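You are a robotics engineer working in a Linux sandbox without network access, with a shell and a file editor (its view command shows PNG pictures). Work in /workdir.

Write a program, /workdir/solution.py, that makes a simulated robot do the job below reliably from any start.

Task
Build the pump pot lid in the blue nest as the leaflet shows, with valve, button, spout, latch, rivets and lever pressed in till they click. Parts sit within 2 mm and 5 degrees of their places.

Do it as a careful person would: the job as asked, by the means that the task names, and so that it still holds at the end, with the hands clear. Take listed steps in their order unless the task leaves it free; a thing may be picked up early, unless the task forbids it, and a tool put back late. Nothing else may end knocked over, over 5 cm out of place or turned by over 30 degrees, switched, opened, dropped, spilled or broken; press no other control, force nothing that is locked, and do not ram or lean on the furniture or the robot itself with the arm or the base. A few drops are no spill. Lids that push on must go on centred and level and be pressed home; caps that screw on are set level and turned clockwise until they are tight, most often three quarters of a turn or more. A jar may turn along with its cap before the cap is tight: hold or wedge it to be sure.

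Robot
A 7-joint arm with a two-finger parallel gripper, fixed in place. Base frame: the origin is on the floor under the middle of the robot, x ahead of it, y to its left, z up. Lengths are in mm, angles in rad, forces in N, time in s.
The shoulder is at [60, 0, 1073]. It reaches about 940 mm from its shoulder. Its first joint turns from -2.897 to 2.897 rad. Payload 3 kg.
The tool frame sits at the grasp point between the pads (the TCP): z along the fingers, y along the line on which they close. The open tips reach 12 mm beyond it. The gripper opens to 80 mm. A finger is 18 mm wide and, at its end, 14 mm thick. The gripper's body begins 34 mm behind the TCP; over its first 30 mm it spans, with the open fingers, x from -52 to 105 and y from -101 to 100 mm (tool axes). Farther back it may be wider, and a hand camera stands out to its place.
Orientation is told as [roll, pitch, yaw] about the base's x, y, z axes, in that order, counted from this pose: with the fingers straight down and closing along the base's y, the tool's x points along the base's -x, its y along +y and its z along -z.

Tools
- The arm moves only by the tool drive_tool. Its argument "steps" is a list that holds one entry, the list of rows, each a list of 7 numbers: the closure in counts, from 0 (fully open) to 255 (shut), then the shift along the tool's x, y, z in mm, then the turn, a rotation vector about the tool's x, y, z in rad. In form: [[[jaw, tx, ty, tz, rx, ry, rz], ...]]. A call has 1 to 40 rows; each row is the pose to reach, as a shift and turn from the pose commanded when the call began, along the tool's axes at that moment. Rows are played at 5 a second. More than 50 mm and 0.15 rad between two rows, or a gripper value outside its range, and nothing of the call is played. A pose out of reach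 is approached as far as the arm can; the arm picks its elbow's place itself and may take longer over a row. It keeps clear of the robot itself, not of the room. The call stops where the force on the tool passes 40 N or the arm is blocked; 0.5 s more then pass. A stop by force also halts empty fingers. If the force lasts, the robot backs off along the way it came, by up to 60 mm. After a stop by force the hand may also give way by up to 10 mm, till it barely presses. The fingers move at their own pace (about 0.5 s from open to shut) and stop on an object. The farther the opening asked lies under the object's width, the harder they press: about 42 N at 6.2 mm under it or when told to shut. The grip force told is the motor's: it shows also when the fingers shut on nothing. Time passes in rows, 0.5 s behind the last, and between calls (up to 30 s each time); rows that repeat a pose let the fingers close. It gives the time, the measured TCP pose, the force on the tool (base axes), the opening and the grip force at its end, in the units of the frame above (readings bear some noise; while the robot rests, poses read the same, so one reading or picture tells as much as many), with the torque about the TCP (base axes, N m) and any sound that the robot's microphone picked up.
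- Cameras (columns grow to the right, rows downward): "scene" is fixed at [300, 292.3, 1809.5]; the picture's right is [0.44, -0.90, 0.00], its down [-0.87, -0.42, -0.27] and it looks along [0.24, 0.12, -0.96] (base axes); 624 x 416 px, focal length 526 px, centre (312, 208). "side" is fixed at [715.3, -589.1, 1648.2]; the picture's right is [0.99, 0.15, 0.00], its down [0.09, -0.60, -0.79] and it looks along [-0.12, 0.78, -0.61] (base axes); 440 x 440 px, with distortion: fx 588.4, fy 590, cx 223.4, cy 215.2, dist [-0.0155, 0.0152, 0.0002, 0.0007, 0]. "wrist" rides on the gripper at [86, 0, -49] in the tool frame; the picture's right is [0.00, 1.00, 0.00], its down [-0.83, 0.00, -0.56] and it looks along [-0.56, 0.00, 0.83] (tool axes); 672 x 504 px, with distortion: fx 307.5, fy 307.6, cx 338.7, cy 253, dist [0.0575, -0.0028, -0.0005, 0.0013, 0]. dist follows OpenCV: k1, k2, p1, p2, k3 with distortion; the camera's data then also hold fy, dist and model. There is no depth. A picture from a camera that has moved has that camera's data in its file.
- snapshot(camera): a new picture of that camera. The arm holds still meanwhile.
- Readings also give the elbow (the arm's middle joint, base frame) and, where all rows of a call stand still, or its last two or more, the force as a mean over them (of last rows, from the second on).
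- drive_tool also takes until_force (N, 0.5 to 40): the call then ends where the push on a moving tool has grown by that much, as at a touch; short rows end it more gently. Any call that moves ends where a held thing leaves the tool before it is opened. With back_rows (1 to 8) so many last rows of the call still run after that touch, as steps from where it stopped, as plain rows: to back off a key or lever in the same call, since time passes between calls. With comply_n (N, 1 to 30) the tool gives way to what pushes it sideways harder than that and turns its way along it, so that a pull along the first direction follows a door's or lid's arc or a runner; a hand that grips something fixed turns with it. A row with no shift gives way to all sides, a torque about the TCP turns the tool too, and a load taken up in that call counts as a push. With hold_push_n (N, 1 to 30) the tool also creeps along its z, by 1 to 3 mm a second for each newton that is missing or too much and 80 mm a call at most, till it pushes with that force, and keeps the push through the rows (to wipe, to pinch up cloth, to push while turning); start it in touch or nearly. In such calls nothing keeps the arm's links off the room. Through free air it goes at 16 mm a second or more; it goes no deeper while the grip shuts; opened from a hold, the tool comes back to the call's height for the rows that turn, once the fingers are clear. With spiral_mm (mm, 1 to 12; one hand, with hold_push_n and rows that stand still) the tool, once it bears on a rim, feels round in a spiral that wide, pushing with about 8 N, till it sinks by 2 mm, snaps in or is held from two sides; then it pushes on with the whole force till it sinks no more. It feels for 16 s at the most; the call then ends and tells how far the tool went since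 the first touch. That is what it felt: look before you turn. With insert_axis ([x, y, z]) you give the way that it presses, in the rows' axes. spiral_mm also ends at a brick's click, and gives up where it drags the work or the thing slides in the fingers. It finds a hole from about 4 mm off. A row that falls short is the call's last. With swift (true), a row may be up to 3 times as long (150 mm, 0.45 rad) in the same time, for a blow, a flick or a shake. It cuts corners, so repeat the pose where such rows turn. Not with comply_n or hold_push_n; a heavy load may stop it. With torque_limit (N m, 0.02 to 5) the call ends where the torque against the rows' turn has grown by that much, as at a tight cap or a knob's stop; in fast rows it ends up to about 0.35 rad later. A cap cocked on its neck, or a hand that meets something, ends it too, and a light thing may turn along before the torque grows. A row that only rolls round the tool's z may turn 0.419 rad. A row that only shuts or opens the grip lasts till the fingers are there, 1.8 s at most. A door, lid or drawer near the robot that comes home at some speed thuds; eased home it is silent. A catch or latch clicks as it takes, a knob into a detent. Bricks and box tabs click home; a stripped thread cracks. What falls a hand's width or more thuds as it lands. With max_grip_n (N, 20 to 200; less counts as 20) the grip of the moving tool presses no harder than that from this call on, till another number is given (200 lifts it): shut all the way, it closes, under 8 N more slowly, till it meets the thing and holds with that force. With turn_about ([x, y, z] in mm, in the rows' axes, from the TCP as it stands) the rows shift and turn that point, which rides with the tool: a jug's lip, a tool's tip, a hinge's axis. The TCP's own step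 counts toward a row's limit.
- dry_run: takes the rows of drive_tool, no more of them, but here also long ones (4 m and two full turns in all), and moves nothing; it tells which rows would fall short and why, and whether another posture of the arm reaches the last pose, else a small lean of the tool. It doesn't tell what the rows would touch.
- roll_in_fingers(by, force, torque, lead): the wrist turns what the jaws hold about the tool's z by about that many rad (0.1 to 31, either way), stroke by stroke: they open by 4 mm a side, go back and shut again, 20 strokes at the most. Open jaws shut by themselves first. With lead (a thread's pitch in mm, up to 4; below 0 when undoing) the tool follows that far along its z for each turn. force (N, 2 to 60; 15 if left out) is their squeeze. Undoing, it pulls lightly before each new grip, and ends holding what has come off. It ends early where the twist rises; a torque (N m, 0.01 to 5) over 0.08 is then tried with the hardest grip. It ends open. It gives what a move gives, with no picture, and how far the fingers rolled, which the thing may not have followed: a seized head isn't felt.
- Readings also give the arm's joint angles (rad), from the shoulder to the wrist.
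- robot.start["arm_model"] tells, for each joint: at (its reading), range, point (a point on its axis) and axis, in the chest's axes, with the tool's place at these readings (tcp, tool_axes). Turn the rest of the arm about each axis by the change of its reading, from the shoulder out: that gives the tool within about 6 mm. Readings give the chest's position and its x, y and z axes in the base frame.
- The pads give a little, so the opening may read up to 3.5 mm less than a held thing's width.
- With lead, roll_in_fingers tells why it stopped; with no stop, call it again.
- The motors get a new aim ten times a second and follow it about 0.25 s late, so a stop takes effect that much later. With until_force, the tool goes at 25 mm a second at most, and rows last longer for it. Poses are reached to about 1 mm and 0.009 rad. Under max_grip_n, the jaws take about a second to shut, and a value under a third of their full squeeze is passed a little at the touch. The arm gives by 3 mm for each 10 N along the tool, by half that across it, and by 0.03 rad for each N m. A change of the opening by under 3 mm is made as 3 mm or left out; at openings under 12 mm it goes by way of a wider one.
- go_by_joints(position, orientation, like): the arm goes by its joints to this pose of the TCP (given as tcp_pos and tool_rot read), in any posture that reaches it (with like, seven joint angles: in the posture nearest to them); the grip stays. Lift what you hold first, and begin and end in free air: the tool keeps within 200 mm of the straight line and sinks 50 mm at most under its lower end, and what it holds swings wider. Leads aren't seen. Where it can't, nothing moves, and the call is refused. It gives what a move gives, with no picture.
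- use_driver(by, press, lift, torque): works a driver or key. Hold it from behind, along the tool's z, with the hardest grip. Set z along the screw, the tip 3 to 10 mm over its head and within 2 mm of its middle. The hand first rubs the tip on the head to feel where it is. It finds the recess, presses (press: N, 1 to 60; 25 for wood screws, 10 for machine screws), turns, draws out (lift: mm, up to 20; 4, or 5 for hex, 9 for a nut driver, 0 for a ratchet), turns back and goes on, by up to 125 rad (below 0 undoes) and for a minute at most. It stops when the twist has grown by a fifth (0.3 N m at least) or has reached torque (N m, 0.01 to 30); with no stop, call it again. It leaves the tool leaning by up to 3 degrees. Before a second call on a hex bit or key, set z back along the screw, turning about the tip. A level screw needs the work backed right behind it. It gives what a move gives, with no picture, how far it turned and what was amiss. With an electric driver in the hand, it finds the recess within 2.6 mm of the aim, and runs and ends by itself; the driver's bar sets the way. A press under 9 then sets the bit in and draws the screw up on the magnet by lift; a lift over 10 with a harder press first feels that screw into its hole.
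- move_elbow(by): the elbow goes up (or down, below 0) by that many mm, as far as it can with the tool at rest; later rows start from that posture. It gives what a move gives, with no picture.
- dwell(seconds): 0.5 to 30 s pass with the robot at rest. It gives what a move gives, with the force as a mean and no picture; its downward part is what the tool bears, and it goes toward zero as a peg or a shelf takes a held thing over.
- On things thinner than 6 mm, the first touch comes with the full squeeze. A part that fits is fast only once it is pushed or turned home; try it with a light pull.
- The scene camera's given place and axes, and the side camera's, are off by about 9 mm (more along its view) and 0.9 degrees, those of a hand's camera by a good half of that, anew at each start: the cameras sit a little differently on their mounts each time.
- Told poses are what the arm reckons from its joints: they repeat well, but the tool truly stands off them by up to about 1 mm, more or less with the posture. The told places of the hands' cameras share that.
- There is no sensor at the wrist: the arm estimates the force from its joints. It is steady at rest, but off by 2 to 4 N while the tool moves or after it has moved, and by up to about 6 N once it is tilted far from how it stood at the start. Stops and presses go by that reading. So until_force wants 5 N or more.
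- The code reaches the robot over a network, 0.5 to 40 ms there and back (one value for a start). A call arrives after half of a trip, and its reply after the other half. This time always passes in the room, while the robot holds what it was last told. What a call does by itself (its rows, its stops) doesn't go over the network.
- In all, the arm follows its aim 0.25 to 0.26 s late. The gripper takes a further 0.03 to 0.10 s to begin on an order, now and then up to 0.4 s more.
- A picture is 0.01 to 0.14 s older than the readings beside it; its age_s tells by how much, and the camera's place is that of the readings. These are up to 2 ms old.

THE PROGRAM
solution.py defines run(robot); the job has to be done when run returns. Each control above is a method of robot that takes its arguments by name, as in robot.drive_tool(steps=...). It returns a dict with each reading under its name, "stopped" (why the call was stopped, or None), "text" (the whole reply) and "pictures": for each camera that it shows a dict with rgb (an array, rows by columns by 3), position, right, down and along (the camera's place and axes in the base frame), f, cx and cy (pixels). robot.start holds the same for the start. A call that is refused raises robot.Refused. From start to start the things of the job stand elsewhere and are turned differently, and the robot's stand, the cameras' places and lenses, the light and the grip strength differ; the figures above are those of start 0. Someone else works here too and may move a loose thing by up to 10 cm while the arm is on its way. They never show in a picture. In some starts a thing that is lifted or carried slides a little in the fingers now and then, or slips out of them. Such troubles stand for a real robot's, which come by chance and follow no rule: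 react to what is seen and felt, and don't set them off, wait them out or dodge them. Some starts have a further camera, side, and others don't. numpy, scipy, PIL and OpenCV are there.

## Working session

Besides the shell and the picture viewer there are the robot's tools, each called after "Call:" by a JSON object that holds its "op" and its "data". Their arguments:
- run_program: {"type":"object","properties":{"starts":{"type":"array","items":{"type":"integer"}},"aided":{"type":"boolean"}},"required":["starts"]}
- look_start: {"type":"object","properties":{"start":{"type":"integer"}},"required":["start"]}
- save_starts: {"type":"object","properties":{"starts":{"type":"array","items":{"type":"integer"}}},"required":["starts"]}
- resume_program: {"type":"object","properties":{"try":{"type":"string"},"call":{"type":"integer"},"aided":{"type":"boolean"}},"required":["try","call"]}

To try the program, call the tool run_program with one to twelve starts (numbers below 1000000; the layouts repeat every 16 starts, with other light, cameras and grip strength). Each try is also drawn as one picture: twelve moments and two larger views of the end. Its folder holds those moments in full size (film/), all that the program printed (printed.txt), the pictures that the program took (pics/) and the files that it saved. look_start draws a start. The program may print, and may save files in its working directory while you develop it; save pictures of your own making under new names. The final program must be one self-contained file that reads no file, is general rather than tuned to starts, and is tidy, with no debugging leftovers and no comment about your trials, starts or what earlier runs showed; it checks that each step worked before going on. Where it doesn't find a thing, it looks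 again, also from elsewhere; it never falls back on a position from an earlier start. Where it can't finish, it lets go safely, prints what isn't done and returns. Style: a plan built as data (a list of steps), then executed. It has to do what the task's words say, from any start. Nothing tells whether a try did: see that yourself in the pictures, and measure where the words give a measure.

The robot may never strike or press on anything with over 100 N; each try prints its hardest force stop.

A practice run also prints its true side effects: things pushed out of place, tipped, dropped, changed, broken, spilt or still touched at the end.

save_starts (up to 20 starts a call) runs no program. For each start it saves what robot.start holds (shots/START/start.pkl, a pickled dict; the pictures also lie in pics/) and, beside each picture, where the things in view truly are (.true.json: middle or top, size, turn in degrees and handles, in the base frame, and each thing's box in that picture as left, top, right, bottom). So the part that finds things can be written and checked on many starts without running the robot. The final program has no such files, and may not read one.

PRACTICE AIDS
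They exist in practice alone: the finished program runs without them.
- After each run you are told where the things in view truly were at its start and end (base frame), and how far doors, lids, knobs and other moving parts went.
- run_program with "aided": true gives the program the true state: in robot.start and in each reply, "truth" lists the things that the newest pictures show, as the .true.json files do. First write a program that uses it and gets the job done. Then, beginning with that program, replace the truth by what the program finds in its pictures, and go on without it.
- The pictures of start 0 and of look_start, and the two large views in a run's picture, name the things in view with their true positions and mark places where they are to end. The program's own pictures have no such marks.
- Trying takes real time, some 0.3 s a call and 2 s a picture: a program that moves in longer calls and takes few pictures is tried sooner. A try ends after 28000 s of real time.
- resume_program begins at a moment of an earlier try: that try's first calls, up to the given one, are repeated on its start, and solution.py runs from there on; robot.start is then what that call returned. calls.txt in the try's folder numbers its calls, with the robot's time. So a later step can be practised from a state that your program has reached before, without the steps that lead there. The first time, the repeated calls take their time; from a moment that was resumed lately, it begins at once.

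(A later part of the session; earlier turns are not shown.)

```bash
cd /workdir/dev; cat p70_plan.py
```

```text
# ---------------------------------------------------------------------------
# Choosing how to hold a part and where to set it down
# ---------------------------------------------------------------------------

JAW_GAP = 3.2
HAND_ROOM = 125
TOPPLE = 0.364
EASY, HARD = 2.0, 5.0
STROKE, STROKE_SIDES = np.arange(-40, 45, 2.0), np.arange(-6, 6.1, 1.0)
SHOVING_TIPS = ((0, 0), (30, 22), (30, -22), (76, 45), (76, -45))  # the opening, and where along y the tip then is
PAD_SPOTS = np.array([(x, 0.0, z) for x in np.arange(-9, 9.1, 1.5) for z in np.arange(-4, 17.1, 1.0)])


def patch(a, b, c=None):
    """Points on the line from a to b, or on the rectangle that c adds to it."""
    points = line_points(a, b, 6 if c is not None else 12)
    return points if c is None else np.vstack([points + step for step in line_points(a, c, 5) - a])


def across(diameter, z0, z1, surcharge=0.0, gap=JAW_GAP):
    return Y, diameter, patch((0, 0, z0), (0, 0, z1)), surcharge, gap


def end_to_end(z0, z1, half):
    z = (z0 + z1) / 2
    return Z, z1 - z0, patch((-half, -half, z), (half, -half, z), (-half, half, z)), 0.8


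def wall(degrees):
    out = polar(1, math.radians(degrees))
    return out, 3.0, patch(50.3 * out + 44 * Z, 50.3 * out + 57 * Z), 0.0, 5.5


# For each part: the closing direction, the width, where the pads may bear (halfway between them), a surcharge,
# and the gap that the open fingers leave on either side if it isn't the usual one.
GRIPS = {
    HOUSING: [wall(0), wall(120), wall(240)],
    VALVE: [across(18, 1, 11), across(9, -9.5, -4, 1.0), end_to_end(-10, 12.7, 2.5)],
    SPRING: [across(33, 16, 31)],
    BELLOWS: [across(56, 26, 39)],
    BUTTON: [across(50, 4, 18), end_to_end(-7, 21.7, 6)],
    COVER: [(polar(1, angle), 58.8, patch(14 * Z, 28 * Z), 0.0) for angle in np.arange(8) * math.pi / 8],
    RIVET: [across(13, 0.5, 8.2), across(6, -12.5, -8, 1.2, 2.25), end_to_end(-14.1, 10.1, 1.5),
            *((unit(Y + skew * Z), 15.3, patch((0, 0, 3), (0, 0, 5.5)), HARD)
              for skew in (-1.2, -0.8, -0.45, 0.45, 0.8, 1.2))],
    LEVER: [(Y, 29.7, patch((0, -7.35, 1.5), (0, -7.35, 10)), 0.0), (X, 15, patch((0, 0, 1), (0, 0, 12)), 0.3),
            (Z, 9.4, patch((-3, -21, 5.5), (3, -21, 5.5), (-3, -12, 5.5)), 0.8), end_to_end(-9, 13.9, 2.5),
            *((way, 30, patch(1.5 * Z - 7.5 * way, 10 * Z - 7.5 * way), 0.4)
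              for way in unit([(0.16, 1, 0), (-0.16, 1, 0)]))],
    LATCH: [(X, 24, patch((0, -0.5, 2.5), (0, 9, 2.5), (0, -0.5, 11)), 0.0),
            (Y, 13.7, patch((-8, 4.4, 2.5), (8, 4.4, 2.5), (-8, 4.4, 10.5)), 0.2),
            (X, 19.8, patch((0, -2, -24), (0, -2, -12), (0, 2, -24)), 0.8),
            (Z, 40, patch((-8, 0, -6.8), (8, 0, -6.8), (-8, 2.5, -6.8)), 0.9)],
    SPOUT: [(X, 22, patch((0, -1, 1), (0, 16, 1), (0, -1, 11)), 0.0),
            (Y, 33, patch((-5, 7.5, 1), (5, 7.5, 1), (-5, 7.5, 11)), 0.1),
            *((Z, 12, patch((5.5 * side, 1, 6), (5.5 * side, 15, 6), (10.5 * side, 1, 6)), 0.7) for side in (-1, 1)),
            *((Z, 12, patch((5 * side, -4.5, 6), (7.5 * side, -3.5, 6), (4 * side, -7, 6)), 1.0) for side in (-1, 1))],
}


class Hold:
    """One direction of the fingers on a part, with the spots of the pads that may bear on it."""

    def __init__(self, closing, approach, width, bearing_points, surcharge, gap=JAW_GAP):
        centre = bearing_points.mean(0)
        self.tool = pose(np.array([np.cross(closing, approach), closing, approach]).T, centre)
        self.width, self.opening = width, width + 2 * gap
        on_pad = apply(inverse(self.tool), bearing_points)[None] + PAD_SPOTS[:, None]
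        cover = (ramp(np.abs(on_pad[..., 0]), 9.0, 6.0) * ramp(np.abs(on_pad[..., 2] - 3.0), 8.8, 6.0)).mean(1)
        enough = cover > 0.003
        self.spots, cover = PAD_SPOTS[enough], cover[enough]
        self.costs = (surcharge + 2.0 * (1 - cover) ** 2 + 0.002 * ((self.spots - 3 * Z) ** 2).sum(1)
                      + (cover < 0.33) * (HARD - 1 + 1.5 * np.log(0.33 / cover)))
        self.least = self.costs.min(initial=np.inf)


@functools.cache
def holds_of(part):
    holds = []
    for closing, *details in GRIPS[part]:
        first = X if closing[2] else -Z
        for angle in np.radians(np.arange(0, 360, 5)):
            holds += [Hold(side * closing, apply(turn(closing * angle), first), *details) for side in (-1, 1)]
    return holds


def alike(part, where):
    """The poses that look the same as this one; a round part that lies gets its y level."""
    if not part.round:
        return [where]
    if abs(where[2, 2]) > 0.8:
        return [where @ turn(Z * angle) for angle in angles(18)]
    return [where @ turn(Z * bearing(-where[2, :2]))]


class Terrain:
    """Heights of everything on the bench, at 1 mm, widened by margins for the fingers and for the hand."""

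    def __init__(self, bench, things):
        self.to_map = shift(-WORK_AREA[0][0], -WORK_AREA[1][0]) @ inverse(bench.jig.pose)
        heights = cv2.resize(bench.foreign, None, fx=CELL, fy=CELL)
        for thing in things:
            x, y, z = apply(self.to_map @ thing.pose, thing.part.crust).T
            cells = tuple(np.clip(np.rint(at), 0, size - 1).astype(int) for at, size in zip((y, x), heights.shape))
            np.maximum.at(heights, cells, z.astype(np.float32))
        self.tight, self.easy, self.wide = (cv2.dilate(heights, disc(margin * CELL)) for margin in (1, 3, 7))

    def clearance(self, heights, tool, points, spots=np.zeros((1, 3))):
        """How high the tool's points stay over the heights, with the tool set back by each of the spots."""
        frame = self.to_map @ tool
        x, y, z = (np.float32(along)[None] - np.float32(back)[:, None]
                   for along, back in zip(apply(frame, points).T, frame[:3, :3] @ spots.T))
        return (z - cv2.remap(heights, x, y, cv2.INTER_NEAREST, borderMode=cv2.BORDER_REPLICATE)).min(1).astype(float)

    def hand_clearance(self, tool, opening):
        return min(self.clearance(self.wide, tool, points)[0] for points in (HAND_BODY, finger_points(opening)))


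@dataclasses.dataclass(eq=False)
class Berth:
    """A place for a part, on a fixture or on the bare bench; entry, slack and tips are as for a step of the plan."""
    pose: np.ndarray
    base: Thing = None
    entry: float = 0.0
    slack: float = 0.0
    tips: bool = False


@dataclasses.dataclass
class Move:
    cost: float
    hold: Hold
    tool: np.ndarray
    source: np.ndarray
    berth: Berth
    target: np.ndarray
    short: float


class Planner:
    """Plans the next move of one thing."""

    def __init__(self, bench, arm, thing, to_come=(), without=()):
        self.bench, self.arm, self.thing, self.part = bench, arm, thing, thing.part
        self.others = [other for other in (*bench.things, *to_come) if other not in (thing, *without)]
        self.terrain = Terrain(bench, self.others)
        self.memory = {}

    def end_costs(self, hold, where, slack):
        """For each spot of the hold, what it costs to have the part in the fingers there, and how short it stays."""
        key = (hold, where.tobytes(), slack)
        if key not in self.memory:
            self.memory[key] = self._end_costs(hold, where @ hold.tool, slack)
        return self.memory[key]

    def _end_costs(self, hold, tool, slack):
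        terrain, never = self.terrain, (np.full(len(hold.spots), np.inf), np.zeros(len(hold.spots)))
        fingers = np.vstack([finger_points(hold.opening), finger_points(hold.width)])
        tips = terrain.clearance(terrain.tight, tool, fingers, hold.spots)
        usual = hold.spots[np.argmin(hold.costs + 20 * (tips + slack < 0.0) + (tips + slack < 1.0))]
        hand = (terrain.clearance(terrain.wide, tool, HAND_BODY, usual[None]) - (hold.spots - usual) @ tool[2, :3])
        short = np.clip(np.maximum(1.8 - tips, 8.0 - hand), 0.0, slack)
        tips, hand = tips + short, hand + short
        free = (tips >= 0.0) & (hand >= 4.0)
        if not free.any():
            return never
        tool = tool @ shift(-usual)
        margin, joints, wrist = self.arm.model.posture(tool)
        under_wrist = (wrist[:, None] + circle_points(45, -58)).reshape(-1, 3)
        if margin < 0.1 or terrain.clearance(terrain.wide, np.eye(4), under_wrist)[0] < 10:
            return never
        margin = min(margin, self.arm.model.solve(raised(tool, 120), joints).margin + 0.05)
        roomy = terrain.clearance(terrain.easy, tool, fingers, hold.spots) + short >= 0.5
        failures = sum(norm(tool[:3, 3] - other[:3, 3]) < 15 and tool[:3, 2] @ other[:3, 2] > 0.97
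                       and abs(tool[:3, 1] @ other[:3, 1]) > 0.94 for other in self.bench.mishaps)
        tightness = 0.5 * ~roomy + 0.4 * ramp(tips, 1.8, 1.0) + 1.0 * (tips < 1.0) + 0.5 * ramp(hand, 12.0, 4.0)
        strain = 1.5 * ramp(margin, 0.5, 0.1) ** 2 + 0.03 * abs(self.arm.model.split(tool)[1] - self.arm.yaw)
        costs = 0.8 * failures + 0.06 * short + tightness + strain
        return np.where(free & (margin >= 0.1), costs, np.inf), short

    def has_room(self, hold, spot, where):
        """Whether the open fingers can come down on the part, and shut on it, without meeting it elsewhere."""
        tool = hold.tool @ shift(-hold.spots[spot])
        points = apply(inverse(tool), self.part.skin)
        if points[:, 2].min() < -30 or finger_shape(hold.width).distance(points).min() < -0.8:
            return False
        passing = (points - np.array([0, 5, 10, 16, 24])[:, None, None] * (where @ tool)[2, :3]).reshape(-1, 3)
        passing = passing[np.abs(passing[:, 1]) > hold.opening / 2 - 1.2]
        return (finger_shape(hold.opening).distance(passing) > 1.0).all()

    def move_between(self, source, berths, limit=HARD):
        """The best single move from the source pose to one of the berths that costs less than the limit, or None."""
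        sources = [(None, where) for where in alike(self.part, source)]
        targets = [(berth, where) for berth in berths for where in alike(self.part, berth.pose)]
        options = []
        for hold in (hold for hold in holds_of(self.part) if hold.least < limit):
            ends = [[(berth, where) for berth, where in poses
                     if where[2, :3] @ hold.tool[:3, 2] < -0.42 and abs(where[2, :3] @ hold.tool[:3, 1]) < 0.55]
                    for poses in (sources, targets)]
            if all(ends):
                leans = [min(1 + where[2, :3] @ hold.tool[:3, 2] + 2 * (where[2, :3] @ hold.tool[:3, 1]) ** 2
                             for _, where in end) for end in ends]
                options.append((3.0 * sum(leans), hold, *ends))
        best = None
        for lean_cost, hold, starts, stops in sorted(options, key=lambda option: option[0] + option[1].least):
            if lean_cost + hold.least > limit - 0.1:
                break
            taking = np.array([self.end_costs(hold, where, 0.0)[0] for _, where in starts])
            if (lean_cost + hold.costs + taking).min() >= limit:
                continue
            giving, short = np.stack([self.end_costs(hold, where, berth.slack) for berth, where in stops], 1)
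            total = lean_cost + hold.costs + taking.min(0) + giving.min(0)
            for spot in np.argsort(total)[:np.count_nonzero(total < limit)]:
                if self.has_room(hold, spot, starts[0][1]):
                    limit, start, stop = total[spot], taking[:, spot].argmin(), giving[:, spot].argmin()
                    best = Move(limit, hold, hold.tool @ shift(-hold.spots[spot]), starts[start][1], *stops[stop],
                                short[stop, spot])
                    break
        return best

    def free_places(self, shunned):
        """Bare places, away from the bench's edges, the jig and the shunned things; the handiest first."""
        bench = self.bench
        heights = cv2.resize(self.terrain.tight, bench.room.shape[::-1])
        room = np.minimum(bench.room, depth_in(heights < 2))
        from_nest = np.linalg.norm(bench.grid - bench.jig.pose[:3, 3], axis=-1)
        bother = 0.25 * np.abs(bench.distance - 560) + 0.03 * np.linalg.norm(bench.grid - self.thing.middle, axis=-1)
        merit = 200 + np.minimum(room - self.part.radius, 90) + np.minimum(bench.inland, 140) - bother
        merit[(room < self.part.radius + 22) | (from_nest < NEST_ROOM + 10) | (bench.distance > 760)] = 0
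        for other in shunned:
            merit[np.linalg.norm(bench.grid - other.middle, axis=-1) < self.part.radius + HAND_ROOM] = 0
        return [bench.grid[cell] for cell in peaks(merit, 70 / CELL, 0, 4)]

    def move_aside(self, goals=(), onward_limit=HARD, limit=HARD, shunned=()):
        """A move to a bare place from which one of the goals, if any are given, can be reached.

        A peg that is to lie on another side is let go a little before it does, as the hand can't lean that far.
        """
        part, up = self.part, self.thing.pose[2, :3]
        best, least = None, np.inf
        rests = sorted(part.rests, key=lambda rest: -rest[2, :3] @ up)
        for place, rest in itertools.product(self.free_places(shunned), rests):
            laid, slack = rest, 1.5
            if rest is not rests[0] and part.peg:
                laid, slack = part.laid(rest @ align(unit(rest[2, :3] + TOPPLE * up), rest[2, :3])), 8.0
            for yaw in [0.0] if part.round and abs(rest[2, 2]) > 0.9 else angles(12):
                berth = Berth(level(*place, yaw) @ laid, slack=slack)
                move = self.move_between(self.thing.pose, [berth], min(limit, least))
                onward = move and goals and self.move_between(level(*place, yaw) @ rest, goals,
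                                                              min(onward_limit, least - move.cost))
                if onward or move and not goals:
                    best, least = move, move.cost + (onward.cost if onward else 0.0)
            if best is not None:
                break
        return best

    def best_move(self, seats, sockets, limit):
        """Straight to a seat if that is easy; else by way of the rack or of a bare place. None if there is no way."""
        where, goals = self.thing.pose, seats + sockets
        cramped = min(map(self.thing.gap_to, self.others)) < 40
        far_out = norm((where[:3, 3] - self.bench.shoulder)[:2]) > 770
        move = (self.move_between(where, seats, EASY) or self.move_between(where, sockets)
                or self.move_between(where, seats) or self.move_aside(goals, HARD - 0.6, limit)
                or self.move_between(where, goals, HARD + 0.8) or self.move_aside(goals, HARD + 0.3, limit))
        if move is None and (cramped or far_out):
            move = self.move_aside(limit=limit)
        if move is None and limit > HARD:
            move = self.move_between(where, goals, limit) or self.move_aside(goals, limit - 1, limit)
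        return move

    def strokes(self, tool, opening, own):
        """The level strokes of the fingers through this pose that begin beside the thing and meet nothing else.

        Each comes as its first and last pose and how far it passes beside the given one.
        """
        terrain, fingers = self.terrain, finger_points(opening)
        for way, aside in itertools.product(circle_points(1, 0, 4), STROKE_SIDES):
            way = apply(turn(Z * bearing(tool[:3, 1])), way)
            offsets = STROKE[:, None] * way + aside * np.cross(Z, way)
            spots = -offsets @ tool[:3, :3]
            first = np.argmax(own.clearance(own.easy, tool, fingers, spots) < 1) - 1
            free = terrain.clearance(terrain.tight, tool, fingers, spots[first:]) > 0.5
            if first >= 0 and free[:5].all():
                free &= terrain.clearance(terrain.wide, tool, HAND_BODY, spots[first:]) > 4
                last = first + np.argmin(np.append(free, False)) - 1
                if last > first + 3:
                    yield shift(offsets[first]) @ tool, shift(offsets[last]) @ tool, abs(aside)

    def best_shove(self):
        """The stroke of a fingertip that would sweep the thing farthest into the open, and the opening; or None."""
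        bench, terrain, own = self.bench, self.terrain, Terrain(self.bench, [self.thing])
        centre, floor = self.thing.skin.mean(0), self.thing.skin[:, 2].min()
        room = np.minimum(depth_in(cv2.resize(terrain.tight, bench.room.shape[::-1]) < floor - bench.top + 4), 35)
        room[bench.inland < 50] = 0
        best, most = None, 4.0
        for yaw, lean, (opening, tip) in itertools.product(angles(24), (0.0, 0.5, -0.5, 0.9, -0.9), SHOVING_TIPS):
            tool = tool_pose((0, 0, 0), bearing(bench.jig.pose[:3, 0]) + yaw, lean)
            x, y, _ = centre - apply(tool, (0, tip, TIP))
            tool = shift(x, y, floor + 3 - apply(tool, finger_points(opening))[:, 2].min()) @ tool
            if best and abs(lean) > 0.6 or self.arm.model.posture(tool).margin < 0.25:
                continue
            for first, last, aside in self.strokes(tool, opening, own):
                ahead = room[bench.cells(line_points(centre, centre + 0.8 * (last - first)[:3, 3], 20))]
                gain = ahead[np.argmax(np.append(ahead[2:] < 3, True))] - ahead[0]
                failures = sum(norm((last - other)[:3, 3]) < 20 for other in bench.mishaps)
                merit = (gain - 0.6 * aside - 4 * abs(lean)) * 0.4 ** failures
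                if merit > most:
                    best, most = (first, last, opening), merit
        return best
```

```bash
cd /workdir/dev; cat p30_view.py
```

```text
# ---------------------------------------------------------------------------
# Pictures, and fitting shapes to their edges
# ---------------------------------------------------------------------------

class View:
    """One picture with its camera. mount is how the camera truly sits against its told pose."""

    def __init__(self, picture, mount=None):
        self.rgb = np.asarray(picture["rgb"], np.float32)
        self.tone = cv2.GaussianBlur(16.0 * np.sqrt(self.rgb + 8.0), (0, 0), 0.6)
        axes = Rotation.from_matrix(np.array([picture[k] for k in ("right", "down", "along")], float).T)
        self.told = pose(axes.as_matrix(), picture["position"])
        self.pose = self.told if mount is None else self.told @ mount
        self.focal = np.array([picture["f"], picture.get("fy", picture["f"])], float)
        self.centre = np.array([picture["cx"], picture["cy"]], float)
        self.dist = np.array(picture.get("dist", np.zeros(5)), float)
        self.fingers = []

    @property
    def eye(self):
        return self.pose[:3, 3]

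    def project(self, points, camera=None):
        camera = self.pose if camera is None else camera
        local = (points - camera[:3, 3]) @ camera[:3, :3]
        depth = np.maximum(local[..., 2], 0.5 * np.hypot(local[..., 0], local[..., 1]) + 1e-6)
        x, y = local[..., 0] / depth, local[..., 1] / depth
        k1, k2, p1, p2, k3 = self.dist
        r2 = x * x + y * y
        gain = 1 + r2 * (k1 + r2 * (k2 + r2 * k3)) + 2 * (p1 * y + p2 * x)
        pixels = np.empty(np.shape(x) + (2,))
        pixels[..., 0] = (x * gain + p2 * r2) * self.focal[0] + self.centre[0]
        pixels[..., 1] = (y * gain + p1 * r2) * self.focal[1] + self.centre[1]
        return pixels

    def rays(self, pixels):
        matrix = np.array([[self.focal[0], 0, self.centre[0]], [0, self.focal[1], self.centre[1]], [0, 0, 1]])
        flat = cv2.undistortPoints(np.asarray(pixels, float).reshape(-1, 1, 2), matrix, self.dist).reshape(-1, 2)
        return np.c_[flat, np.ones(len(flat))] @ self.pose[:3, :3].T

    def on_level(self, pixels, z):
        rays = self.rays(pixels)
        return self.eye + rays * (z - self.eye[2]) / rays[:, 2:]

    def within(self, pixels, margin=5):
        x, y, (rows, columns) = pixels[..., 0], pixels[..., 1], self.rgb.shape[:2]
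        return (x > margin) & (y > margin) & (x < columns - 1 - margin) & (y < rows - 1 - margin)

    def sample(self, pixels, image=None):
        flat = pixels.reshape(-1, 2).astype(np.float32)
        grid = np.concatenate([flat, np.zeros((256 - len(flat) % 256, 2), np.float32)]).reshape(-1, 256, 2)
        image = self.tone if image is None else image
        values = cv2.remap(image, grid, None, cv2.INTER_LINEAR, borderMode=cv2.BORDER_REPLICATE)
        return values.reshape(grid.shape[0] * 256, -1)[:len(flat)].reshape(pixels.shape[:-1] + image.shape[2:])

    def uncovered(self, others):
        """The picture's mask of what neither the fingers nor the other things may cover."""
        mask = np.ones(self.rgb.shape[:2], np.float32)
        for shape, where in (*others, *self.fingers):
            for points in shape.hulls:
                hull = cv2.convexHull(np.rint(self.project(apply(where, points))).astype(np.int32))
                cv2.fillConvexPoly(mask, hull, 0.0)
        return cv2.erode(mask, np.ones((3, 3)))

    def in_the_way(self, others, centre, radius):
        """Those of the other things and the fingers that may hide something of a ball."""
        ends = np.array([centre, self.eye])
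        return [(shape, where) for shape, where in (*others, *self.fingers)
                if shape.may_hide(*(ends - where[:3, 3]) @ where[:3, :3], radius)]

    def open_to(self, points, screens):
        """Which points lie in the picture with none of the screens before them."""
        seen = self.within(self.project(points))
        for shape, where in screens:
            back = inverse(where)
            seen &= ~shape.hides(apply(back, points), apply(back, self.eye), shape.blur)
        return seen

    def visible(self, shape, placed, screens=()):
        """The shape's edge rows that this picture shows."""
        eye = apply(inverse(placed), self.eye)
        rows = shape.contour(eye)
        rows = rows[~shape.hides(rows[:, :3], eye)]
        return rows[self.open_to(apply(placed, rows[:, :3]), screens)]

    def trace(self, rows, placed):
        """Pixels and outward normals of edge rows."""
        pixels = self.project(apply(placed, rows[:, :3]))
        along = unit(self.project(apply(placed, rows[:, :3] + 0.2 * rows[:, 3:6])) - pixels)
        return pixels, np.c_[-along[:, 1], along[:, 0]]

    def find_edges(self, pixels, normals, signs, reach):
        """For each pixel the offset along its normal of the likeliest edge, and that edge's weight."""
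        offsets = np.arange(-reach - 1.5, reach + 1.6, 0.5)
        along = np.c_[normals[:, 1], -normals[:, 0]]
        spots = (pixels[:, None, None] + offsets[None, :, None, None] * normals[:, None, None]
                 + np.array([-1.2, 0, 1.2])[None, None, :, None] * along[:, None, None])
        profile = self.sample(spots).mean(2)
        slope = profile[:, 2:] - profile[:, :-2]
        strength = np.linalg.norm(slope, axis=2)
        strength[slope.sum(2) * signs[:, None] < 0] = 0.0
        left, middle, right = strength[:, :-2], strength[:, 1:-1], strength[:, 2:]
        merit = np.where((middle >= left) & (middle > right), middle, 0.0)
        merit = merit * np.exp(-0.5 * (offsets[2:-2] / (0.7 * reach)) ** 2)
        best = (np.arange(len(pixels)), merit.argmax(1))
        bend = np.minimum(left[best] - 2 * middle[best] + right[best], -1e-6)
        offset = offsets[2:-2][best[1]] + 0.25 * np.clip((left[best] - right[best]) / bend, -2, 2)
        return offset, ramp(middle[best], 2.5, 9.0) * (merit[best] > 0)


def ramp(value, low, high):
    return np.clip((value - low) / (high - low), 0.0, 1.0)


def colour_share(rgb, colour):
    """How much, from 0 to 1, each pixel is of the named colour."""
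    r, g, b = np.moveaxis(rgb, -1, 0)
    high, low = rgb.max(-1), rgb.min(-1)
    scale = high + 15.0
    vivid = (high - low) / scale
    if colour == "red":
        return ramp((r - np.maximum(g, b)) / scale, 0.2, 0.36)
    if colour == "yellow":
        return ramp((np.minimum(r, g + 20) - b) / scale, 0.2, 0.36) * ramp(g / (r + 1), 0.55, 0.7)
    if colour == "blue":
        return ramp((b - r) / scale, 0.14, 0.28) * ramp((b - g) / scale, 0.0, 0.1)
    if colour == "green":
        return ramp((g - np.maximum(r, b)) / scale, 0.15, 0.28) * ramp((r - b) / scale, -0.14, -0.07) * ramp(g, 50, 80)
    if colour == "bench":
        return ramp((g - r) / scale, 0.04, 0.11) * ramp((g - b) / scale, -0.06, 0.0)
    if colour == "dark":
        return ramp((g - r) / scale, 0.16, 0.07) * ramp(high, 125, 85) * ramp(vivid, 0.32, 0.2)
    if colour == "wire":
        return ramp((g - r) / scale, 0.22, 0.1) * ramp(low, 45, 80)
    if colour == "grey":
        return ramp(vivid, 0.3, 0.2) * ramp((g - np.maximum(r, b)) / scale, 0.08, 0.03) * ramp(low, 30, 55)
    return ramp(vivid, 0.28, 0.16) * ramp(low, 75, 120)


def adjust(sights, spread, reaches):
    """Finds the state that lays model edges on picture edges.

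    sights(state) lists (view, camera pose, shape, shape's pose, things in the way);
    spread is how far each entry of the state is expected to be from 0.
    """
    spread = np.asarray(spread, float)
    state = np.zeros(len(spread))
    for reach in reaches:
        marks = []
        for view, camera, shape, placed, screens in sights(state):
            view.pose = camera
            rows = view.visible(shape, placed, screens)
            if len(rows) == 0:
                marks.append(None)
                continue
            pixels, normals = view.trace(rows, placed)
            offset, weight = view.find_edges(pixels, normals, rows[:, 6], reach)
            marks.append((rows[:, :3], pixels + offset[:, None] * normals, normals, weight))
        if all(mark is None for mark in marks):
            break

        def misses(at):
            return np.concatenate([((view.project(apply(placed, mark[0]), camera) - mark[1]) * mark[2]).sum(1)
                                   for (view, camera, _, placed, _), mark in zip(sights(at), marks) if mark])

        weight = np.concatenate([mark[3] for mark in marks if mark])
        miss = misses(state)
        slopes = np.stack([misses(state + step) - miss for step in np.eye(len(state)) * 1e-4], 1) / 1e-4
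        change = np.zeros(len(state))
        for width in (0.8, 0.5, 0.3, 0.25):
            trust = weight / (1 + ((miss + slopes @ change) / (width * reach)) ** 2) / (0.3 * reach + 0.5) ** 2
            change = -np.linalg.solve(slopes.T @ (slopes * trust[:, None]) + np.diag(spread ** -2.0),
                                      slopes.T @ (trust * miss) + state / spread ** 2)
        state = state + change
    return state


def fit(views, part, placed, spread, others=(), reaches=(5, 3, 2, 2), pivot=None):
    """The part's pose, refined; spread holds for shifts and turns in the pivot's frame, else about its middle."""
    middle = apply(placed, part.middle)
    pivot = shift(middle) if pivot is None else pivot
    held = inverse(pivot) @ placed
    screens = [view.in_the_way(others, middle, part.radius + 5) for view in views]

    def moved(state):
        return pivot @ nudge(np.eye(4), state) @ held

    def sights(state):
        where = moved(state)
        return [(view, view.pose, part.shape, where, hiding) for view, hiding in zip(views, screens)]

    return moved(adjust(sights, spread, reaches))


def edge_match(views, part, placed, others=()):
    """How many of the part's edges, from 0 to 1, the pictures show where they should be."""
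    marks = []
    for view in views:
        rows = view.visible(part.shape, placed, view.in_the_way(others, apply(placed, part.middle), part.radius))
        if len(rows) >= 12:
            offset, weight = view.find_edges(*view.trace(rows, placed), rows[:, 6], 2)
            marks.append(weight * np.exp(-0.5 * (offset / 0.9) ** 2))
    return float(np.concatenate(marks).mean()) if marks else 0.0


def colour_match(views, part, placed, others=()):
    marks = []
    for view, (colour, points) in itertools.product(views, part.paint):
        points = apply(placed, points)
        points = points[view.open_to(points, view.in_the_way(others, apply(placed, part.middle), part.radius))]
        if len(points):
            marks.append(colour_share(view.sample(view.project(points), view.rgb), colour))
    return float(np.concatenate(marks).mean()) if marks else 0.9


def outline_match(views, part, placed, others):
    """How well, from 0 to 1, the part covers just those pixels round it that have its colour."""
    points, middle, both, either = apply(placed, part.crust), apply(placed, part.middle), 0.0, 1.0
    for view in views:
        covered, near = np.zeros((2, *view.rgb.shape[:2]), np.uint8)
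        pixels = view.project(points[view.open_to(points, view.in_the_way(others, middle, part.radius))])
        covered[tuple(np.rint(pixels).astype(int).T[::-1])] = 1
        covered = cv2.morphologyEx(covered, cv2.MORPH_CLOSE, np.ones((3, 3)))
        near = cv2.dilate(covered, np.ones((25, 25))) > 0
        share = colour_share(view.rgb[near], part.paint[0][0])
        both, either = both + np.minimum(share, covered[near]).sum(), either + np.maximum(share, covered[near]).sum()
    return both / either


def bench_around(views, part, placed, others):
    """How much, from 0 to 1, of what lies round the part is bare bench, known things aside."""
    marks = [np.ones(2)]
    for view in views:
        pixels = view.project(apply(placed, part.skin))
        centre = (pixels.min(0) + pixels.max(0)) / 2
        ways = circle_points(1, 0, 24)[:, :2]
        ring = centre + ways * (((pixels - centre) @ ways.T).max(0) + 6)[:, None]
        points = view.on_level(ring, apply(placed, part.skin)[:, 2].min() + 1)
        seen = view.open_to(points - 0.5 * Z, view.in_the_way(others, apply(placed, part.middle), 2 * part.radius + 20))
        marks.append(colour_share(view.sample(ring, view.rgb), "bench")[seen])
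    return float(np.concatenate(marks).mean())


def in_sight(views, part, placed, others):
    """How much of the part, from 0 to 1, the best of the views has in its picture with nothing before it."""
    points, middle = apply(placed, part.skin[::5]), apply(placed, part.middle)
    shares = [view.open_to(points, view.in_the_way(others, middle, part.radius)).mean() for view in views]
    return max(shares, default=0.0)


def agreement(views, part, placed, others=()):
    return edge_match(views, part, placed, others) * colour_match(views, part, placed, others)


def best_fit(views, part, guesses, spread, others=(), pivot=None):
    """The best of the fits that begin at these guesses, the first being favoured, and its edge match."""
    fits = [fit(views, part, guess, spread, others, (3, 2, 2), pivot) for guess in guesses]
    scores = [edge_match(views, part, where, others) for where in fits]
    best = np.argmax(np.array(scores) - 0.03 * (np.arange(len(fits)) > 0))
    return fits[best], scores[best]


def edge_maps(tone):
    """For eight directions, how much of an edge facing that way lies at or beside each pixel."""
    gx, gy = (cv2.Sobel(tone, cv2.CV_32F, *order, scale=0.125) for order in ((1, 0), (0, 1)))
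    xx, xy, yy = (gx * gx).sum(2), (gx * gy).sum(2), (gy * gy).sum(2)
    strength = ramp(np.sqrt(xx + yy), 1.2, 6.0)
    maps = []
    for angle in np.arange(8) * math.pi / 8:
        c, s = math.cos(angle), math.sin(angle)
        facing = ((c * c * xx + 2 * c * s * xy + s * s * yy) / (xx + yy + 1e-6)) ** 4
        maps.append(cv2.GaussianBlur((strength * facing).astype(np.float32), (0, 0), 0.7))
    return np.array(maps)


def match(view, part, guesses, radius, others=(), keep=4):
    """Slides each guessed pose across the picture by up to radius; gives the best as (merit, pose)."""
    middle = apply(guesses[0], part.middle)
    screens = view.in_the_way(others, middle, part.radius)
    per_mm = view.focal[0] / norm(middle - view.eye)
    zoom = min(1.0, max(22.0, 0.45 * part.radius) / (part.radius * per_mm))
    slide = int(math.ceil(radius * per_mm * zoom))
    half = slide + int(1.6 * part.radius * per_mm * zoom) + 4
    side = 2 * half + 1
    corner = view.project(middle) - half / zoom
    grid = corner + np.stack(np.meshgrid(*[np.arange(side)] * 2), -1) / zoom
    inside = view.within(grid, 0)
    maps = (edge_maps(view.sample(grid, cv2.GaussianBlur(view.tone, (0, 0), 0.4 / zoom))) * inside).ravel()
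    rgb = view.sample(grid, view.rgb)
    shares = {colour: (colour_share(rgb, colour) * inside).ravel() for colour, _ in part.paint}
    steps = np.stack(np.meshgrid(*[np.arange(-slide, slide + 1)] * 2), -1).reshape(-1, 2)
    steps = steps[np.hypot(*steps.T) <= slide + 0.5]
    strides = steps[:, 1] * side + steps[:, 0]

    def cells(pixels):
        spot = np.clip(np.rint((pixels - corner) * zoom).astype(int), slide, side - 1 - slide)
        return (spot[:, 1] * side + spot[:, 0])[:, None]

    found = []
    for guess in guesses:
        colours = np.concatenate([shares[colour][cells(view.project(apply(guess, points))) + strides]
                                  for colour, points in part.paint]).mean(0)
        worth = np.flatnonzero(colours > max(0.25, colours.max() - 0.45))
        rows = view.visible(part.shape, guess, screens) if len(worth) else ()
        if len(rows) < 12:
            continue
        pixels, normals = view.trace(rows[::1 + len(rows) // 130], guess)
        facing = np.rint(np.arctan2(normals[:, 1], normals[:, 0]) * 8 / math.pi).astype(int) % 8
        merit = maps[facing[:, None] * side * side + cells(pixels) + strides[worth]].mean(0) * colours[worth]
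        found.append((merit.max(), guess, steps[worth[merit.argmax()]] / zoom))
    chosen = []
    for merit, guess, step in sorted(found, key=lambda entry: -entry[0]):
        if len(chosen) < keep and all(part.angle_between(guess, other) > 0.35 for _, other in chosen):
            middle = apply(guess, part.middle)
            chosen.append((merit, shift(view.on_level(view.project(middle) + step, middle[2])[0] - middle) @ guess))
    return chosen
```

```bash
cd /workdir/dev; cat show.py st.py v2.py v3.py; tail -40 ../runs/027_start62/say.txt | cut -c1-260
```

```text
from data import *
NAMES.update(jig=JIG,rack=RACK)
def lv(f):
    o=pickle.load(open(f,'rb')); v=View(o['picture']); v.pose=o['pose']; v.tool=o['tool']; v.fingers=[(finger_shape(round(o['opening'])),v.tool)]; v.name=os.path.basename(f)[:-4]
    v.items=[(NAMES[n],w) for n,w in o['items']]; return v
def tile(v,size=400,k=1.5,marks=True):
    p,w=v.items[0]; m=apply(w,p.middle); half=max(45,k*p.radius*v.focal[0]/norm(m-v.eye))
    items=[(q.shape,x,[(r.shape,y) for r,y in v.items if r is not q]) for q,x in v.items] if marks else []
    im=overlay(v,items,v.project(m),half,size/2/half); return cv2.resize(im,(size,size))
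if __name__=='__main__':
    run=glob.glob(f'/workdir/runs/{sys.argv[1]}')[0]; fs=[f for a in sys.argv[2:] for f in sorted(glob.glob(f'{run}/v{a}*.pkl'))]
    n=len(fs); cols=min(n,4 if n>6 or n==4 else 3)
    grid([tile(lv(f),int(os.environ.get('S',320 if n>3 else 420)),float(os.environ.get('K',1.6)),not os.environ.get('RAW')) for f in fs],cols)
from show import *
class R:
    def __init__(s,start): s.start=start
def scene(s): return next(v for v in load(s) if v.tag=='scene')
def restore(run,tag="end"):
    run=glob.glob(f'/workdir/runs/{run}')[0]; d=pickle.load(open(f'{run}/state_{tag}.pkl','rb'))
    w=Builder(R(d['start'])); b=w.bench=Bench(d['jig'],w.arm.model.shoulder); pad=lambda a: np.pad(a,((0,0),((b.area.shape[1]-a.shape[1])//2,)*2)); b.room,b.foreign,b.area,b.inland=[pad(a) for a in (d['room'],d['foreign'],d['area'],d.get('inland',d['room']))]; w.mount=d['mount']; w.arm.told=w.arm.aim=d['at']
    b.fixtures+=[Thing(NAMES[n],p) for n,p in d['fixtures'][1:]]; b.rack=next((t for t in b.fixtures if t.part is RACK),None); b.parts=[Thing(NAMES[n],p) for n,p in d['parts']]
    w.views=[lv(f) for f in sorted(glob.glob(run+'/v*survey.pkl'))]
    return w,b
def chart(b):
    im=np.dstack([b.area*80,np.minimum(b.room*3,255),np.minimum(b.foreign*2,255)]).astype(np.uint8)
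    for th in b.things: im[b.cells(th.skin)]=255
    return np.ascontiguousarray(im[::-1])
if __name__=='__main__':
    grid([chart(restore(r,'survey')[1]) for r in sys.argv[1:]],2)
from st import *
def at(run,names,place,half=70,size=400,extra=()):
    ims=[]
    for n in names:
        v=lv(glob.glob(f'/workdir/runs/{run}/v{n}*')[0]); px=v.project(np.array(place,float)); h=half*v.focal[0]/norm(v.eye-place)
        ims.append(cv2.resize(overlay(v,list(extra),px,h,size/2/h),(size,size)))
    return ims
if __name__=='__main__':
    grid(at('027_start54',['087','091','127','128'],(225,677,767))+at('027_start64',['168','171','172','173'],(718,411,764),110)+at('027_start55',['107','108','109','110'],(381,475,793))+at('027_start62',['240','241','256','257'],(441,628,824),40),4)
from st import *
import time
def model(kind,sign=-1,z0=1.2,r=1.15,n=40):
    shape = Shape(see_through=True).tube(16.4, 1.4, 30.6, bore=14.2).tube(15.5, 0, 32, bore=15.1)
    if kind=='old': return SPRING
    if kind=='thin': shape=Shape(see_through=True).tube(16.4, 4, 28, bore=14.2).tube(15.5, 0, 32, bore=15.1)
    for z in (z0,32-z0):
        P=circle_points(15.3/math.cos(math.pi/n),z,n)
        for a,b in zip(P,np.roll(P,-1,0)): shape.rod(r,a,b,1,sign)
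    return Part("spring", shape, [("wire", np.vstack([circle_points(15.3, 30.8, 24), circle_points(15.3, 1.2, 24)]))],[UPRIGHT, ON_RIGHT], round_=True)
if __name__=='__main__':
    w,b=restore('027_start54'); b.parts=[t for t in b.parts if t.part is not SPRING]
    V=lambda *n,run='027_start54': [lv(glob.glob(f'/workdir/runs/{run}/v{k}*')[0]) for k in n]
    for name,args in dict(old=('old',),a=('rod',-1),b=('rod',1),c=('rod',0),d=('thin',-1),e=('thin',1)).items():
        p=model(*args); out=[]
        for vs,true in ((V('127','128'),(225,677,767)),(V('087','088'),(225,677,767)),(V('089','090','091','092'),(225,677,767)),(V('082','083'),(184,549,766))):
            t=b.examine(vs,p,np.array(true)+(3,2,0.),15,b.solids())
            out.append(f"{t.score:.2f} e{edge_match(t.views,p,t.pose):.2f} c{colour_match(t.views,p,t.pose):.2f} {(t.middle-true).round(1)} z{t.pose[2,2]:.1f}" if t else None)
        print(name,*out,sep=' | ')
inspect rivet 351 [(0.07, 0), (0.14, 5)] err [12.0 32.9 13.3]
confirm rivet 0.45
inspect rivet 361 [(0.2, 2), (0.36, 10), (0.55, 9)] err [-42.3 -89.1 -54.9]
 move rivet 11.67 w 13 lean -25 45 short 0.00 ASIDE
 hover 363 0.25 [.06 -0.2 -.01]
TROUBLE the rivet isn't where it was
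inspect rivet 364 [(0.16, 1), (0.23, 8)] err [-45.9 -93.5 -60.6]
confirm rivet 0.43
inspect rivet 368 [(0.41, 1), (0.49, 7), (0.44, 215), (0.41, 120)] err [-41.2 -89.3 -60.5]
confirm rivet 0.47
inspect rivet 378 [(0.22, 2), (0.48, 11), (0.55, 9)] err [-42.2 -88.9 -54.9]
 move rivet 14.51 w 13 lean -25 45 short 0.00 ASIDE
 hover 380 0.23 [.02 -.08 -.01]
TROUBLE the rivet isn't where it was
inspect rivet 381 [(0.14, 1), (0.22, 8), (0.41, 476)] err [276.7 9.5 -22.5]
confirm rivet 0.45
inspect rivet 385 [(0.11, 2), (0.16, 54)] err [-24.7 -92.2 -7.0]
confirm rivet 0.44
inspect rivet 395 [(0.16, 1), (0.55, 9), (0.55, 9), (0.44, 43)] err [-42.2 -89.0 -54.9]
 move rivet 14.50 w 13 lean -25 45 short 0.00 ASIDE
 hover 397 0.25 [0.2 -0.4 -.02]
TROUBLE the rivet isn't where it was
inspect rivet 398 [(0.15, 1), (0.21, 8), (0.41, 476)] err [277.4 9.6 -22.5]
confirm rivet 0.45
inspect rivet 402 [(0.17, 1), (0.39, 11), (0.43, 25)] err [-47.9 -83.1 -60.5]
confirm rivet 0.45
inspect rivet 408 [(0.05, 1), (0.13, 45)] err [-8.5 -93.6 -15.9]
confirm rivet 0.46
inspect rivet 414 [(0.22, 2), (0.5, 6), (0.55, 18), (0.4, 302)] err [-35.2 -95.9 -54.9]
SHOVE rivet [1.3 -91.3 20.1] None
SETBACK there is no way to take the rivet
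inspect rivet 416 [(0.45, 1), (0.34, 8), (0.41, 8)] err [-34.2 -96.1 -54.9]
confirm rivet 0.42
inspect rivet 420 [(0.17, 2), (0.36, 12), (0.48, 7), (0.43, 26)] err [-32.5 -98.3 -54.9]
confirm rivet 0.41
inspect rivet 422 [(0.14, 1), (0.21, 9), (0.43, 66), (0.4, 374)] err [-44.1 -87.0 -54.9]
confirm rivet 0.40
inspect rivet 432 [(0.29, 2), (0.46, 9), (0.45, 10)] err [-41.4 -90.8 -54.9]
SHOVE rivet [5.0 -90.9 20.1] None
SETBACK there is no way to take the rivet
```

```bash
cd /workdir/dev; cat p50_arm.py; cat ed.py
```

```text
# ---------------------------------------------------------------------------
# The arm
# ---------------------------------------------------------------------------

FINGERS_DOWN = np.diag([-1.0, 1.0, -1.0, 1.0])
FULL_OPENING = 80.0
TIP = 12.0
GIVE = 0.4


LOG = []  #dbg
KNOWN = ("t", "tcp_pos", "tool_rot", "wrist_force", "wrist_torque", "gripper_width", "gripper_force", "joint angles", "elbow", "joints allow a turn about the tool's z of", "chest position", "chest axes", "mean force", "stops so far")  #dbg
class Trouble(Exception):
    """A step did not go as it should."""


def tool_pose(place, yaw, lean=0.0):
    """Fingers down at this yaw; a lean above 0 lifts the side of the camera."""
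    return level(*place, yaw) @ turn(Y * lean) @ FINGERS_DOWN


@functools.cache
def finger_shape(opening):
    shape = Shape(blur=0.7)
    for half, inner, outer, z0, z1 in ((9, 0, 14, -6, TIP), (9.5, 7, 21, -14, -6), (10.5, 12, 27, -24, -14),
                                       (10.5, 2, 27, -38, -24)):
        for side in (-1, 1):
            shape.box(-half, half, *sorted((side * (opening / 2 + inner), side * (opening / 2 + outer))), z0, z1)
    return shape


@functools.cache
def finger_points(opening):
    """Points on the fingers: close together at the tips, wider apart behind them."""
    shape = finger_shape(opening)
    return np.vstack(list(shape.skins(3.6))[:2] + list(shape.skins(7.0))[2:])


def make_hand_body():
    shape = Shape().box(-22, 22, -101, 101, -50, -35).box(-32, 32, -102, 102, -100, -50)
    shape.box(-52, -22, -24, 24, -85, -44).box(74, 97, -22, 22, -76, -44).box(32, 105, -22, 22, -90, -62)
    return shape.tube(46, -165, -100).box(30, 85, -75, 75, -160, -108).tube(62, -280, -165)


HAND_BODY = make_hand_body().skin(8.0)


Posture = collections.namedtuple("Posture", "margin joints wrist")


class Kinematics:
    """The arm's joints, to foresee whether a pose is in easy reach and where the wrist then is."""

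    def __init__(self, start):
        model = start["arm_model"]
        chest = pose(np.array(start["chest axes"], float).T, start["chest position"])
        self.home = np.array(model["at"])
        self.low, self.high = np.array(model["range"]).T
        self.points = apply(chest, model["point"])
        self.axes = unit(np.array(model["axis"]) @ chest[:3, :3].T)
        self.tool = chest @ pose(Rotation.from_matrix(np.array(model["tool_axes"]).T).as_matrix(), model["tcp"])
        self.shoulder = self.points[0]
        self.twists = np.zeros((len(self.home), 4, 4))
        self.twists[:, :3, :3] = np.cross(np.eye(3), self.axes[:, None])
        self.twists[:, :3, 3] = np.cross(self.points, self.axes)

    def forward(self, joints):
        """The tool's pose, and a point on each joint's axis and its direction."""
        turns = (joints - self.home)[:, None, None]
        links = np.eye(4) + np.sin(turns) * self.twists + (1 - np.cos(turns)) * (self.twists @ self.twists)
        chain = np.array(list(itertools.accumulate(links, np.matmul)))
        points, axes = (np.einsum("kij,kj->ki", chain[:, :3, :3], vectors) for vectors in (self.points, self.axes))
        return chain[-1] @ self.tool, points + chain[:, :3, 3], axes

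    def split(self, tool):
        """The tool's swing away from straight down, and its yaw within the turn that the wrist allows."""
        swing = align(-Z, tool[:3, 2])
        yaw = bearing(-(swing[:3, :3].T @ tool[:3, 0]))
        middle = bearing(tool[:3, 3] - self.shoulder) + math.pi / 4
        return rotvec(swing), middle + wrap(yaw - middle)

    def solve(self, tool, joints):
        """The posture next to these joint angles that reaches the pose without a swing of the elbow.

        Its margin (rad) tells how far it is from a joint's end or a dead point; wrist holds points inside the wrist.
        """
        joints, free = np.array(joints, float), [0, 1, 3, 4, 5, 6]
        for _ in range(25):
            reached, points, axes = self.forward(joints)
            swing = cv2.Rodrigues(tool[:3, :3] @ reached[:3, :3].T)[0][:, 0]
            error = np.r_[(tool[:3, 3] - reached[:3, 3]) / 300, swing]
            slopes = np.c_[np.cross(axes, reached[:3, 3] - points) / 300, axes].T
            if norm(error) < 0.003:
                middle = (self.low + self.high) / 2
                joints = middle + wrap(joints - middle)
                elbow_bend, agility = joints[3] - 0.55, 3 * (np.linalg.svd(slopes, compute_uv=False)[-1] - 0.07)
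                wrist = points[5] + np.array([75 * axes[5], -75 * axes[5], 100 * unit(points[3] - points[5])])
                return Posture(min(*(joints - self.low), *(self.high - joints), elbow_bend, agility), joints, wrist)
            step = np.linalg.solve(slopes[:, free].T @ slopes[:, free] + 0.002 * np.eye(6), slopes[:, free].T @ error)
            joints[free] += step * min(1.0, 0.5 / norm(step))
        return Posture(-np.inf, joints, tool[None, :3, 3])

    def steer(self, joints, place):
        """These joint angles, with those of the shoulder and the elbow changed to bring the tool to the place."""
        joints, free = np.array(joints), [0, 1, 3]
        for _ in range(6):
            reached, points, axes = self.forward(joints)
            slopes = np.cross(axes, reached[:3, 3] - points)[free]
            joints[free] += np.linalg.solve(slopes @ slopes.T + 900 * np.eye(3), slopes @ (place - reached[:3, 3]))
        return joints

    def posture(self, tool):
        """The easiest posture for the pose with the elbow up; the wrist can be bent either way."""
        heading = bearing(tool[:3, 3] - self.shoulder)
        usual = self.solve(tool, [heading, 0.4, 0.0, 2.0, 0.0, 0.8, heading - self.split(tool)[1]])
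        if not -1 < usual.margin < 0.3 or usual.joints[5] > 0.6:
            return usual
        flipped = self.solve(tool, usual.joints + (0, 0, 0, 0, math.pi, -2 * usual.joints[5], math.pi))
        return max(usual, flipped, key=lambda posture: posture.margin)


class Arm:
    """Moves the tool. at is where it is, aim where it was told to be; short moves are reckoned from the aim."""

    def __init__(self, robot):
        self.robot = robot
        self.model = Kinematics(robot.start)
        self.jaw = self.counts(robot.start["gripper_width"])
        self.bias = np.zeros(6)
        self.clicks, self.pops, self.emptied = 0, 0, False
        self._read(robot.start)
        self.aim = self.at

    @staticmethod
    def counts(opening):
        return float(np.clip(round(255 * (1 - opening / FULL_OPENING)), 0, 255))

    def _read(self, reply):
        self.told = pose(Rotation.from_euler("xyz", reply["tool_rot"]).as_matrix(), reply["tcp_pos"]) @ FINGERS_DOWN
        self.force, self.joints = np.array(reply["wrist_force"], float), np.array(reply["joint angles"], float)
        self.opening = float(reply["gripper_width"])
        self.stopped = bool(reply["stopped"]) or "out of reach" in reply["text"]
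        self.knocked = "passed its limit" in reply["text"] or "blocked" in reply["text"]
        heard = " ".join(line for line in reply["text"].splitlines() if line.startswith("heard"))
        self.clicks += heard.count("snap") + heard.count("click")
        self.pops += heard.count("pop")
        self.emptied |= "left the tool" in reply["text"]
        self.reply = reply  #dbg
        LOG.append((reply["t"], np.round(self.at[:3, 3], 1), reply["wrist_force"], self.opening, np.round(reply["joint angles"], 2).tolist(), [l.replace("the force on the tool changed by as much as was asked; the commanded pose now lies on the row's line, as far along as the tool got", "touch").split("; the commanded")[0] for l in reply["text"].splitlines() if l.split(":")[0] not in KNOWN]))  #dbg

    @property
    def at(self):
        return nudge(self.told, self.bias)

    @property
    def yaw(self):
        return self.model.split(self.at)[1]

    def learn(self, tool):
        """Takes over the tool's pose from the hand's camera, which tells it more finely."""
        self.bias, self.aim = difference(tool, self.told), tool

    def play(self, poses, **options):
        local = [inverse(self.aim) @ goal for goal in poses]
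        rows = [[self.jaw, *map(float, step[:3, 3]), *map(float, rotvec(step))] for step in local]
        self._read(self.robot.drive_tool(steps=[rows], **options))
        far = norm(local[-1][:3, 3]) + 300 * norm(rotvec(local[-1])) > 70
        self.aim = self.at if far or self.stopped or "spiral_mm" in options else poses[-1]

    def between(self, a, b, step=45.0, angle=0.13):
        """Poses on the straight way from a to b, the wrist turning the way that its range allows."""
        (swing_a, yaw_a), (swing_b, yaw_b) = self.model.split(a), self.model.split(b)
        turned = math.hypot(yaw_b - yaw_a, norm(swing_b - swing_a)) * 1.1
        count = int(max(1, math.ceil(norm(b[:3, 3] - a[:3, 3]) / step), math.ceil(turned / angle)))
        return [shift(a[:3, 3] + share * (b[:3, 3] - a[:3, 3])) @ turn(swing_a + share * (swing_b - swing_a))
                @ tool_pose((0, 0, 0), yaw_a + share * (yaw_b - yaw_a)) for share in np.arange(1, count + 1) / count]

    def move(self, goal, step=45.0, opening=None, **options):
        """Goes straight to the goal; True unless it was stopped or fell short."""
        if opening is not None:
            self.jaw = self.counts(opening)
        while True:
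            poses = self.between(self.aim, goal, step)
            count = 40 if norm(rotvec(inverse(self.aim) @ poses[0])) < 0.06 else 20
            self.play(poses[:count], **options)
            if self.stopped or len(poses) <= count:
                return not self.stopped

    def rise(self, height, **options):
        return self.move(raised(self.aim, height), **options)

    def rest(self):
        self.play([self.aim])

    def legs_through(self, stops, like):
        """For each leg from stop to stop, joint angles close together; no legs where the straight way must do.

        Of the stops in between only the places count, while the wrist passes on to a posture like the given one.
        """
        first, last = self.model.solve(stops[0], self.joints), self.model.solve(stops[-1], like)
        change = last.joints - first.joints
        if first.margin < -1 or last.margin < 0.03 or len(stops) == 2 and np.abs(change).max() < 0.3:
            return []
        shares = (1 - np.cos(np.linspace(0, math.pi, len(stops)))) / 2
        joints = [self.model.steer(first.joints + share * change, stop[:3, 3]) for share, stop in zip(shares, stops)]
        return [np.linspace(a, b, 2 + int(np.abs(b - a).max() / 0.02)) for a, b in zip(joints, joints[1:])]

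    def sweep(self, way, goal):
        """Goes by the joints along this way to the goal, in pieces short enough to keep to it and to be accepted."""
        pieces = max(1, math.ceil(np.abs(way[-1] - way[0])[:6].max() / 1.2))
        reached, *stops = np.linspace(way[0], way[-1], pieces + 1)
        while stops:
            tool = (goal if len(stops) == 1 else self.model.forward(stops[0])[0]) @ FINGERS_DOWN
            euler = Rotation.from_matrix(tool[:3, :3]).as_euler("xyz")
            try:
                self._read(self.robot.go_by_joints(position=tool[:3, 3].tolist(), orientation=euler.tolist(),
                                                   like=stops[0].tolist()))
            except self.robot.Refused:
                if np.abs(stops[0] - reached).max() < 0.5:
                    raise
                stops.insert(0, (reached + stops[0]) / 2)
                continue
            reached, self.aim = stops.pop(0), self.at
            if self.stopped:
                return False
        return True

    def press(self, forces):
        """Pushes straight down with each of the forces in turn until something clicks; then eases off."""
        clicks, aim, start, idle = self.clicks, self.aim, self.at[:3, 3], self.force[2]
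        for force in forces:
            drift = (self.at[:3, 3] - start) * (1, 1, 0)
            deeper = np.clip(GIVE * (force + idle - self.force[2]), 1.0, 8.0)
            if not self.move(shift(-np.clip(drift, -1.5, 1.5) - deeper * Z) @ self.aim, step=3.0):
                return
            (self.clicks > clicks or force == forces[-1]) and say("   pushing", aim[2, 3] - self.aim[2, 3], self.at[:3, 3] - start, self.force, LOG[-1][-1])  #dbg
            if self.clicks > clicks:
                break
        self.move(raised(aim, self.at[2, 3] - aim[2, 3]))

    def feel_in(self, radius):
        """Presses lightly downward and feels round for the hole."""
        self.play([self.aim] * 2, hold_push_n=8, spiral_mm=radius, insert_axis=[float(-k) for k in self.at[2, :3]])

    def set_jaws(self, opening, **options):
        self.jaw = self.counts(opening)
        self.play([self.aim], **options)
def sub(f,a,b,n=1):
    s=open(f).read(); assert a in s,(f,a); open(f,'w').write(s.replace(a,b,n))
def between(f,a,b,new):
    s=open(f).read(); i=s.index(a); j=s.index(b,i) if b else len(s); open(f,'w').write(s[:i]+new+s[j:])
```

```bash
cd /workdir/dev; export OMP_NUM_THREADS=1; python v2.py; grep -n -B6 -A12 "inspect rivet 240" ../runs/027_start62/say.txt | cut -c1-220
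```

```text
441- move rivet 0.42 w 13 lean 0 0 short 0.00 COVER
442- hover 238 0.84 [.06 -.04 -.02]
443- grip 11.50 13 [.13 0.3 -.14]
444- route [(107, 50), (115, 50), (127, 50), (142, 50), (160, 50), (182, 111), (205, 112), (232, 112)]
445-INJECT rivet [-42.2 0.8 92.8]
446-TROUBLE the rivet slipped out
447:inspect rivet 240 [(0.17, 1), (0.32, 6), (0.69, 102), (0.48, 563)] err [-38.7 -74.6 -54.9]
448-inspect rivet 242 [(0.19, 1), (0.48, 11), (0.49, 205), (0.49, 11)] err [-45.6 129.6 -68.5]
449- move rivet 12.74 w 13 lean 60 -30 short 0.00 ASIDE
450- hover 244 0.37 [.09 .02 .00]
451- grip 0.00 13 [0.7 -0.2 0.2]
452-TROUBLE the fingers didn't get the rivet
453-inspect rivet 245 [(0.54, 1), (0.54, 1)] err [-45.2 -84.0 -54.9]
454- move rivet 1.40 w 13 lean -5 -5 short 1.87 COVER
455- hover 247 0.15 [-.08 0.2 -.02]
456-TROUBLE the rivet isn't where it was
457-inspect rivet 248 [(0.14, 1), (0.26, 7), (0.55, 450), (0.55, 131)] err [192.5 -72.1 -22.5]
458-inspect rivet 250 [(0.0, 0)] err [192.5 -71.9 -22.5]
459-inspect rivet 252 [(0.19, 1), (0.25, 10), (0.65, 483), (0.53, 499)] err [243.8 -20.9 -22.4]
```

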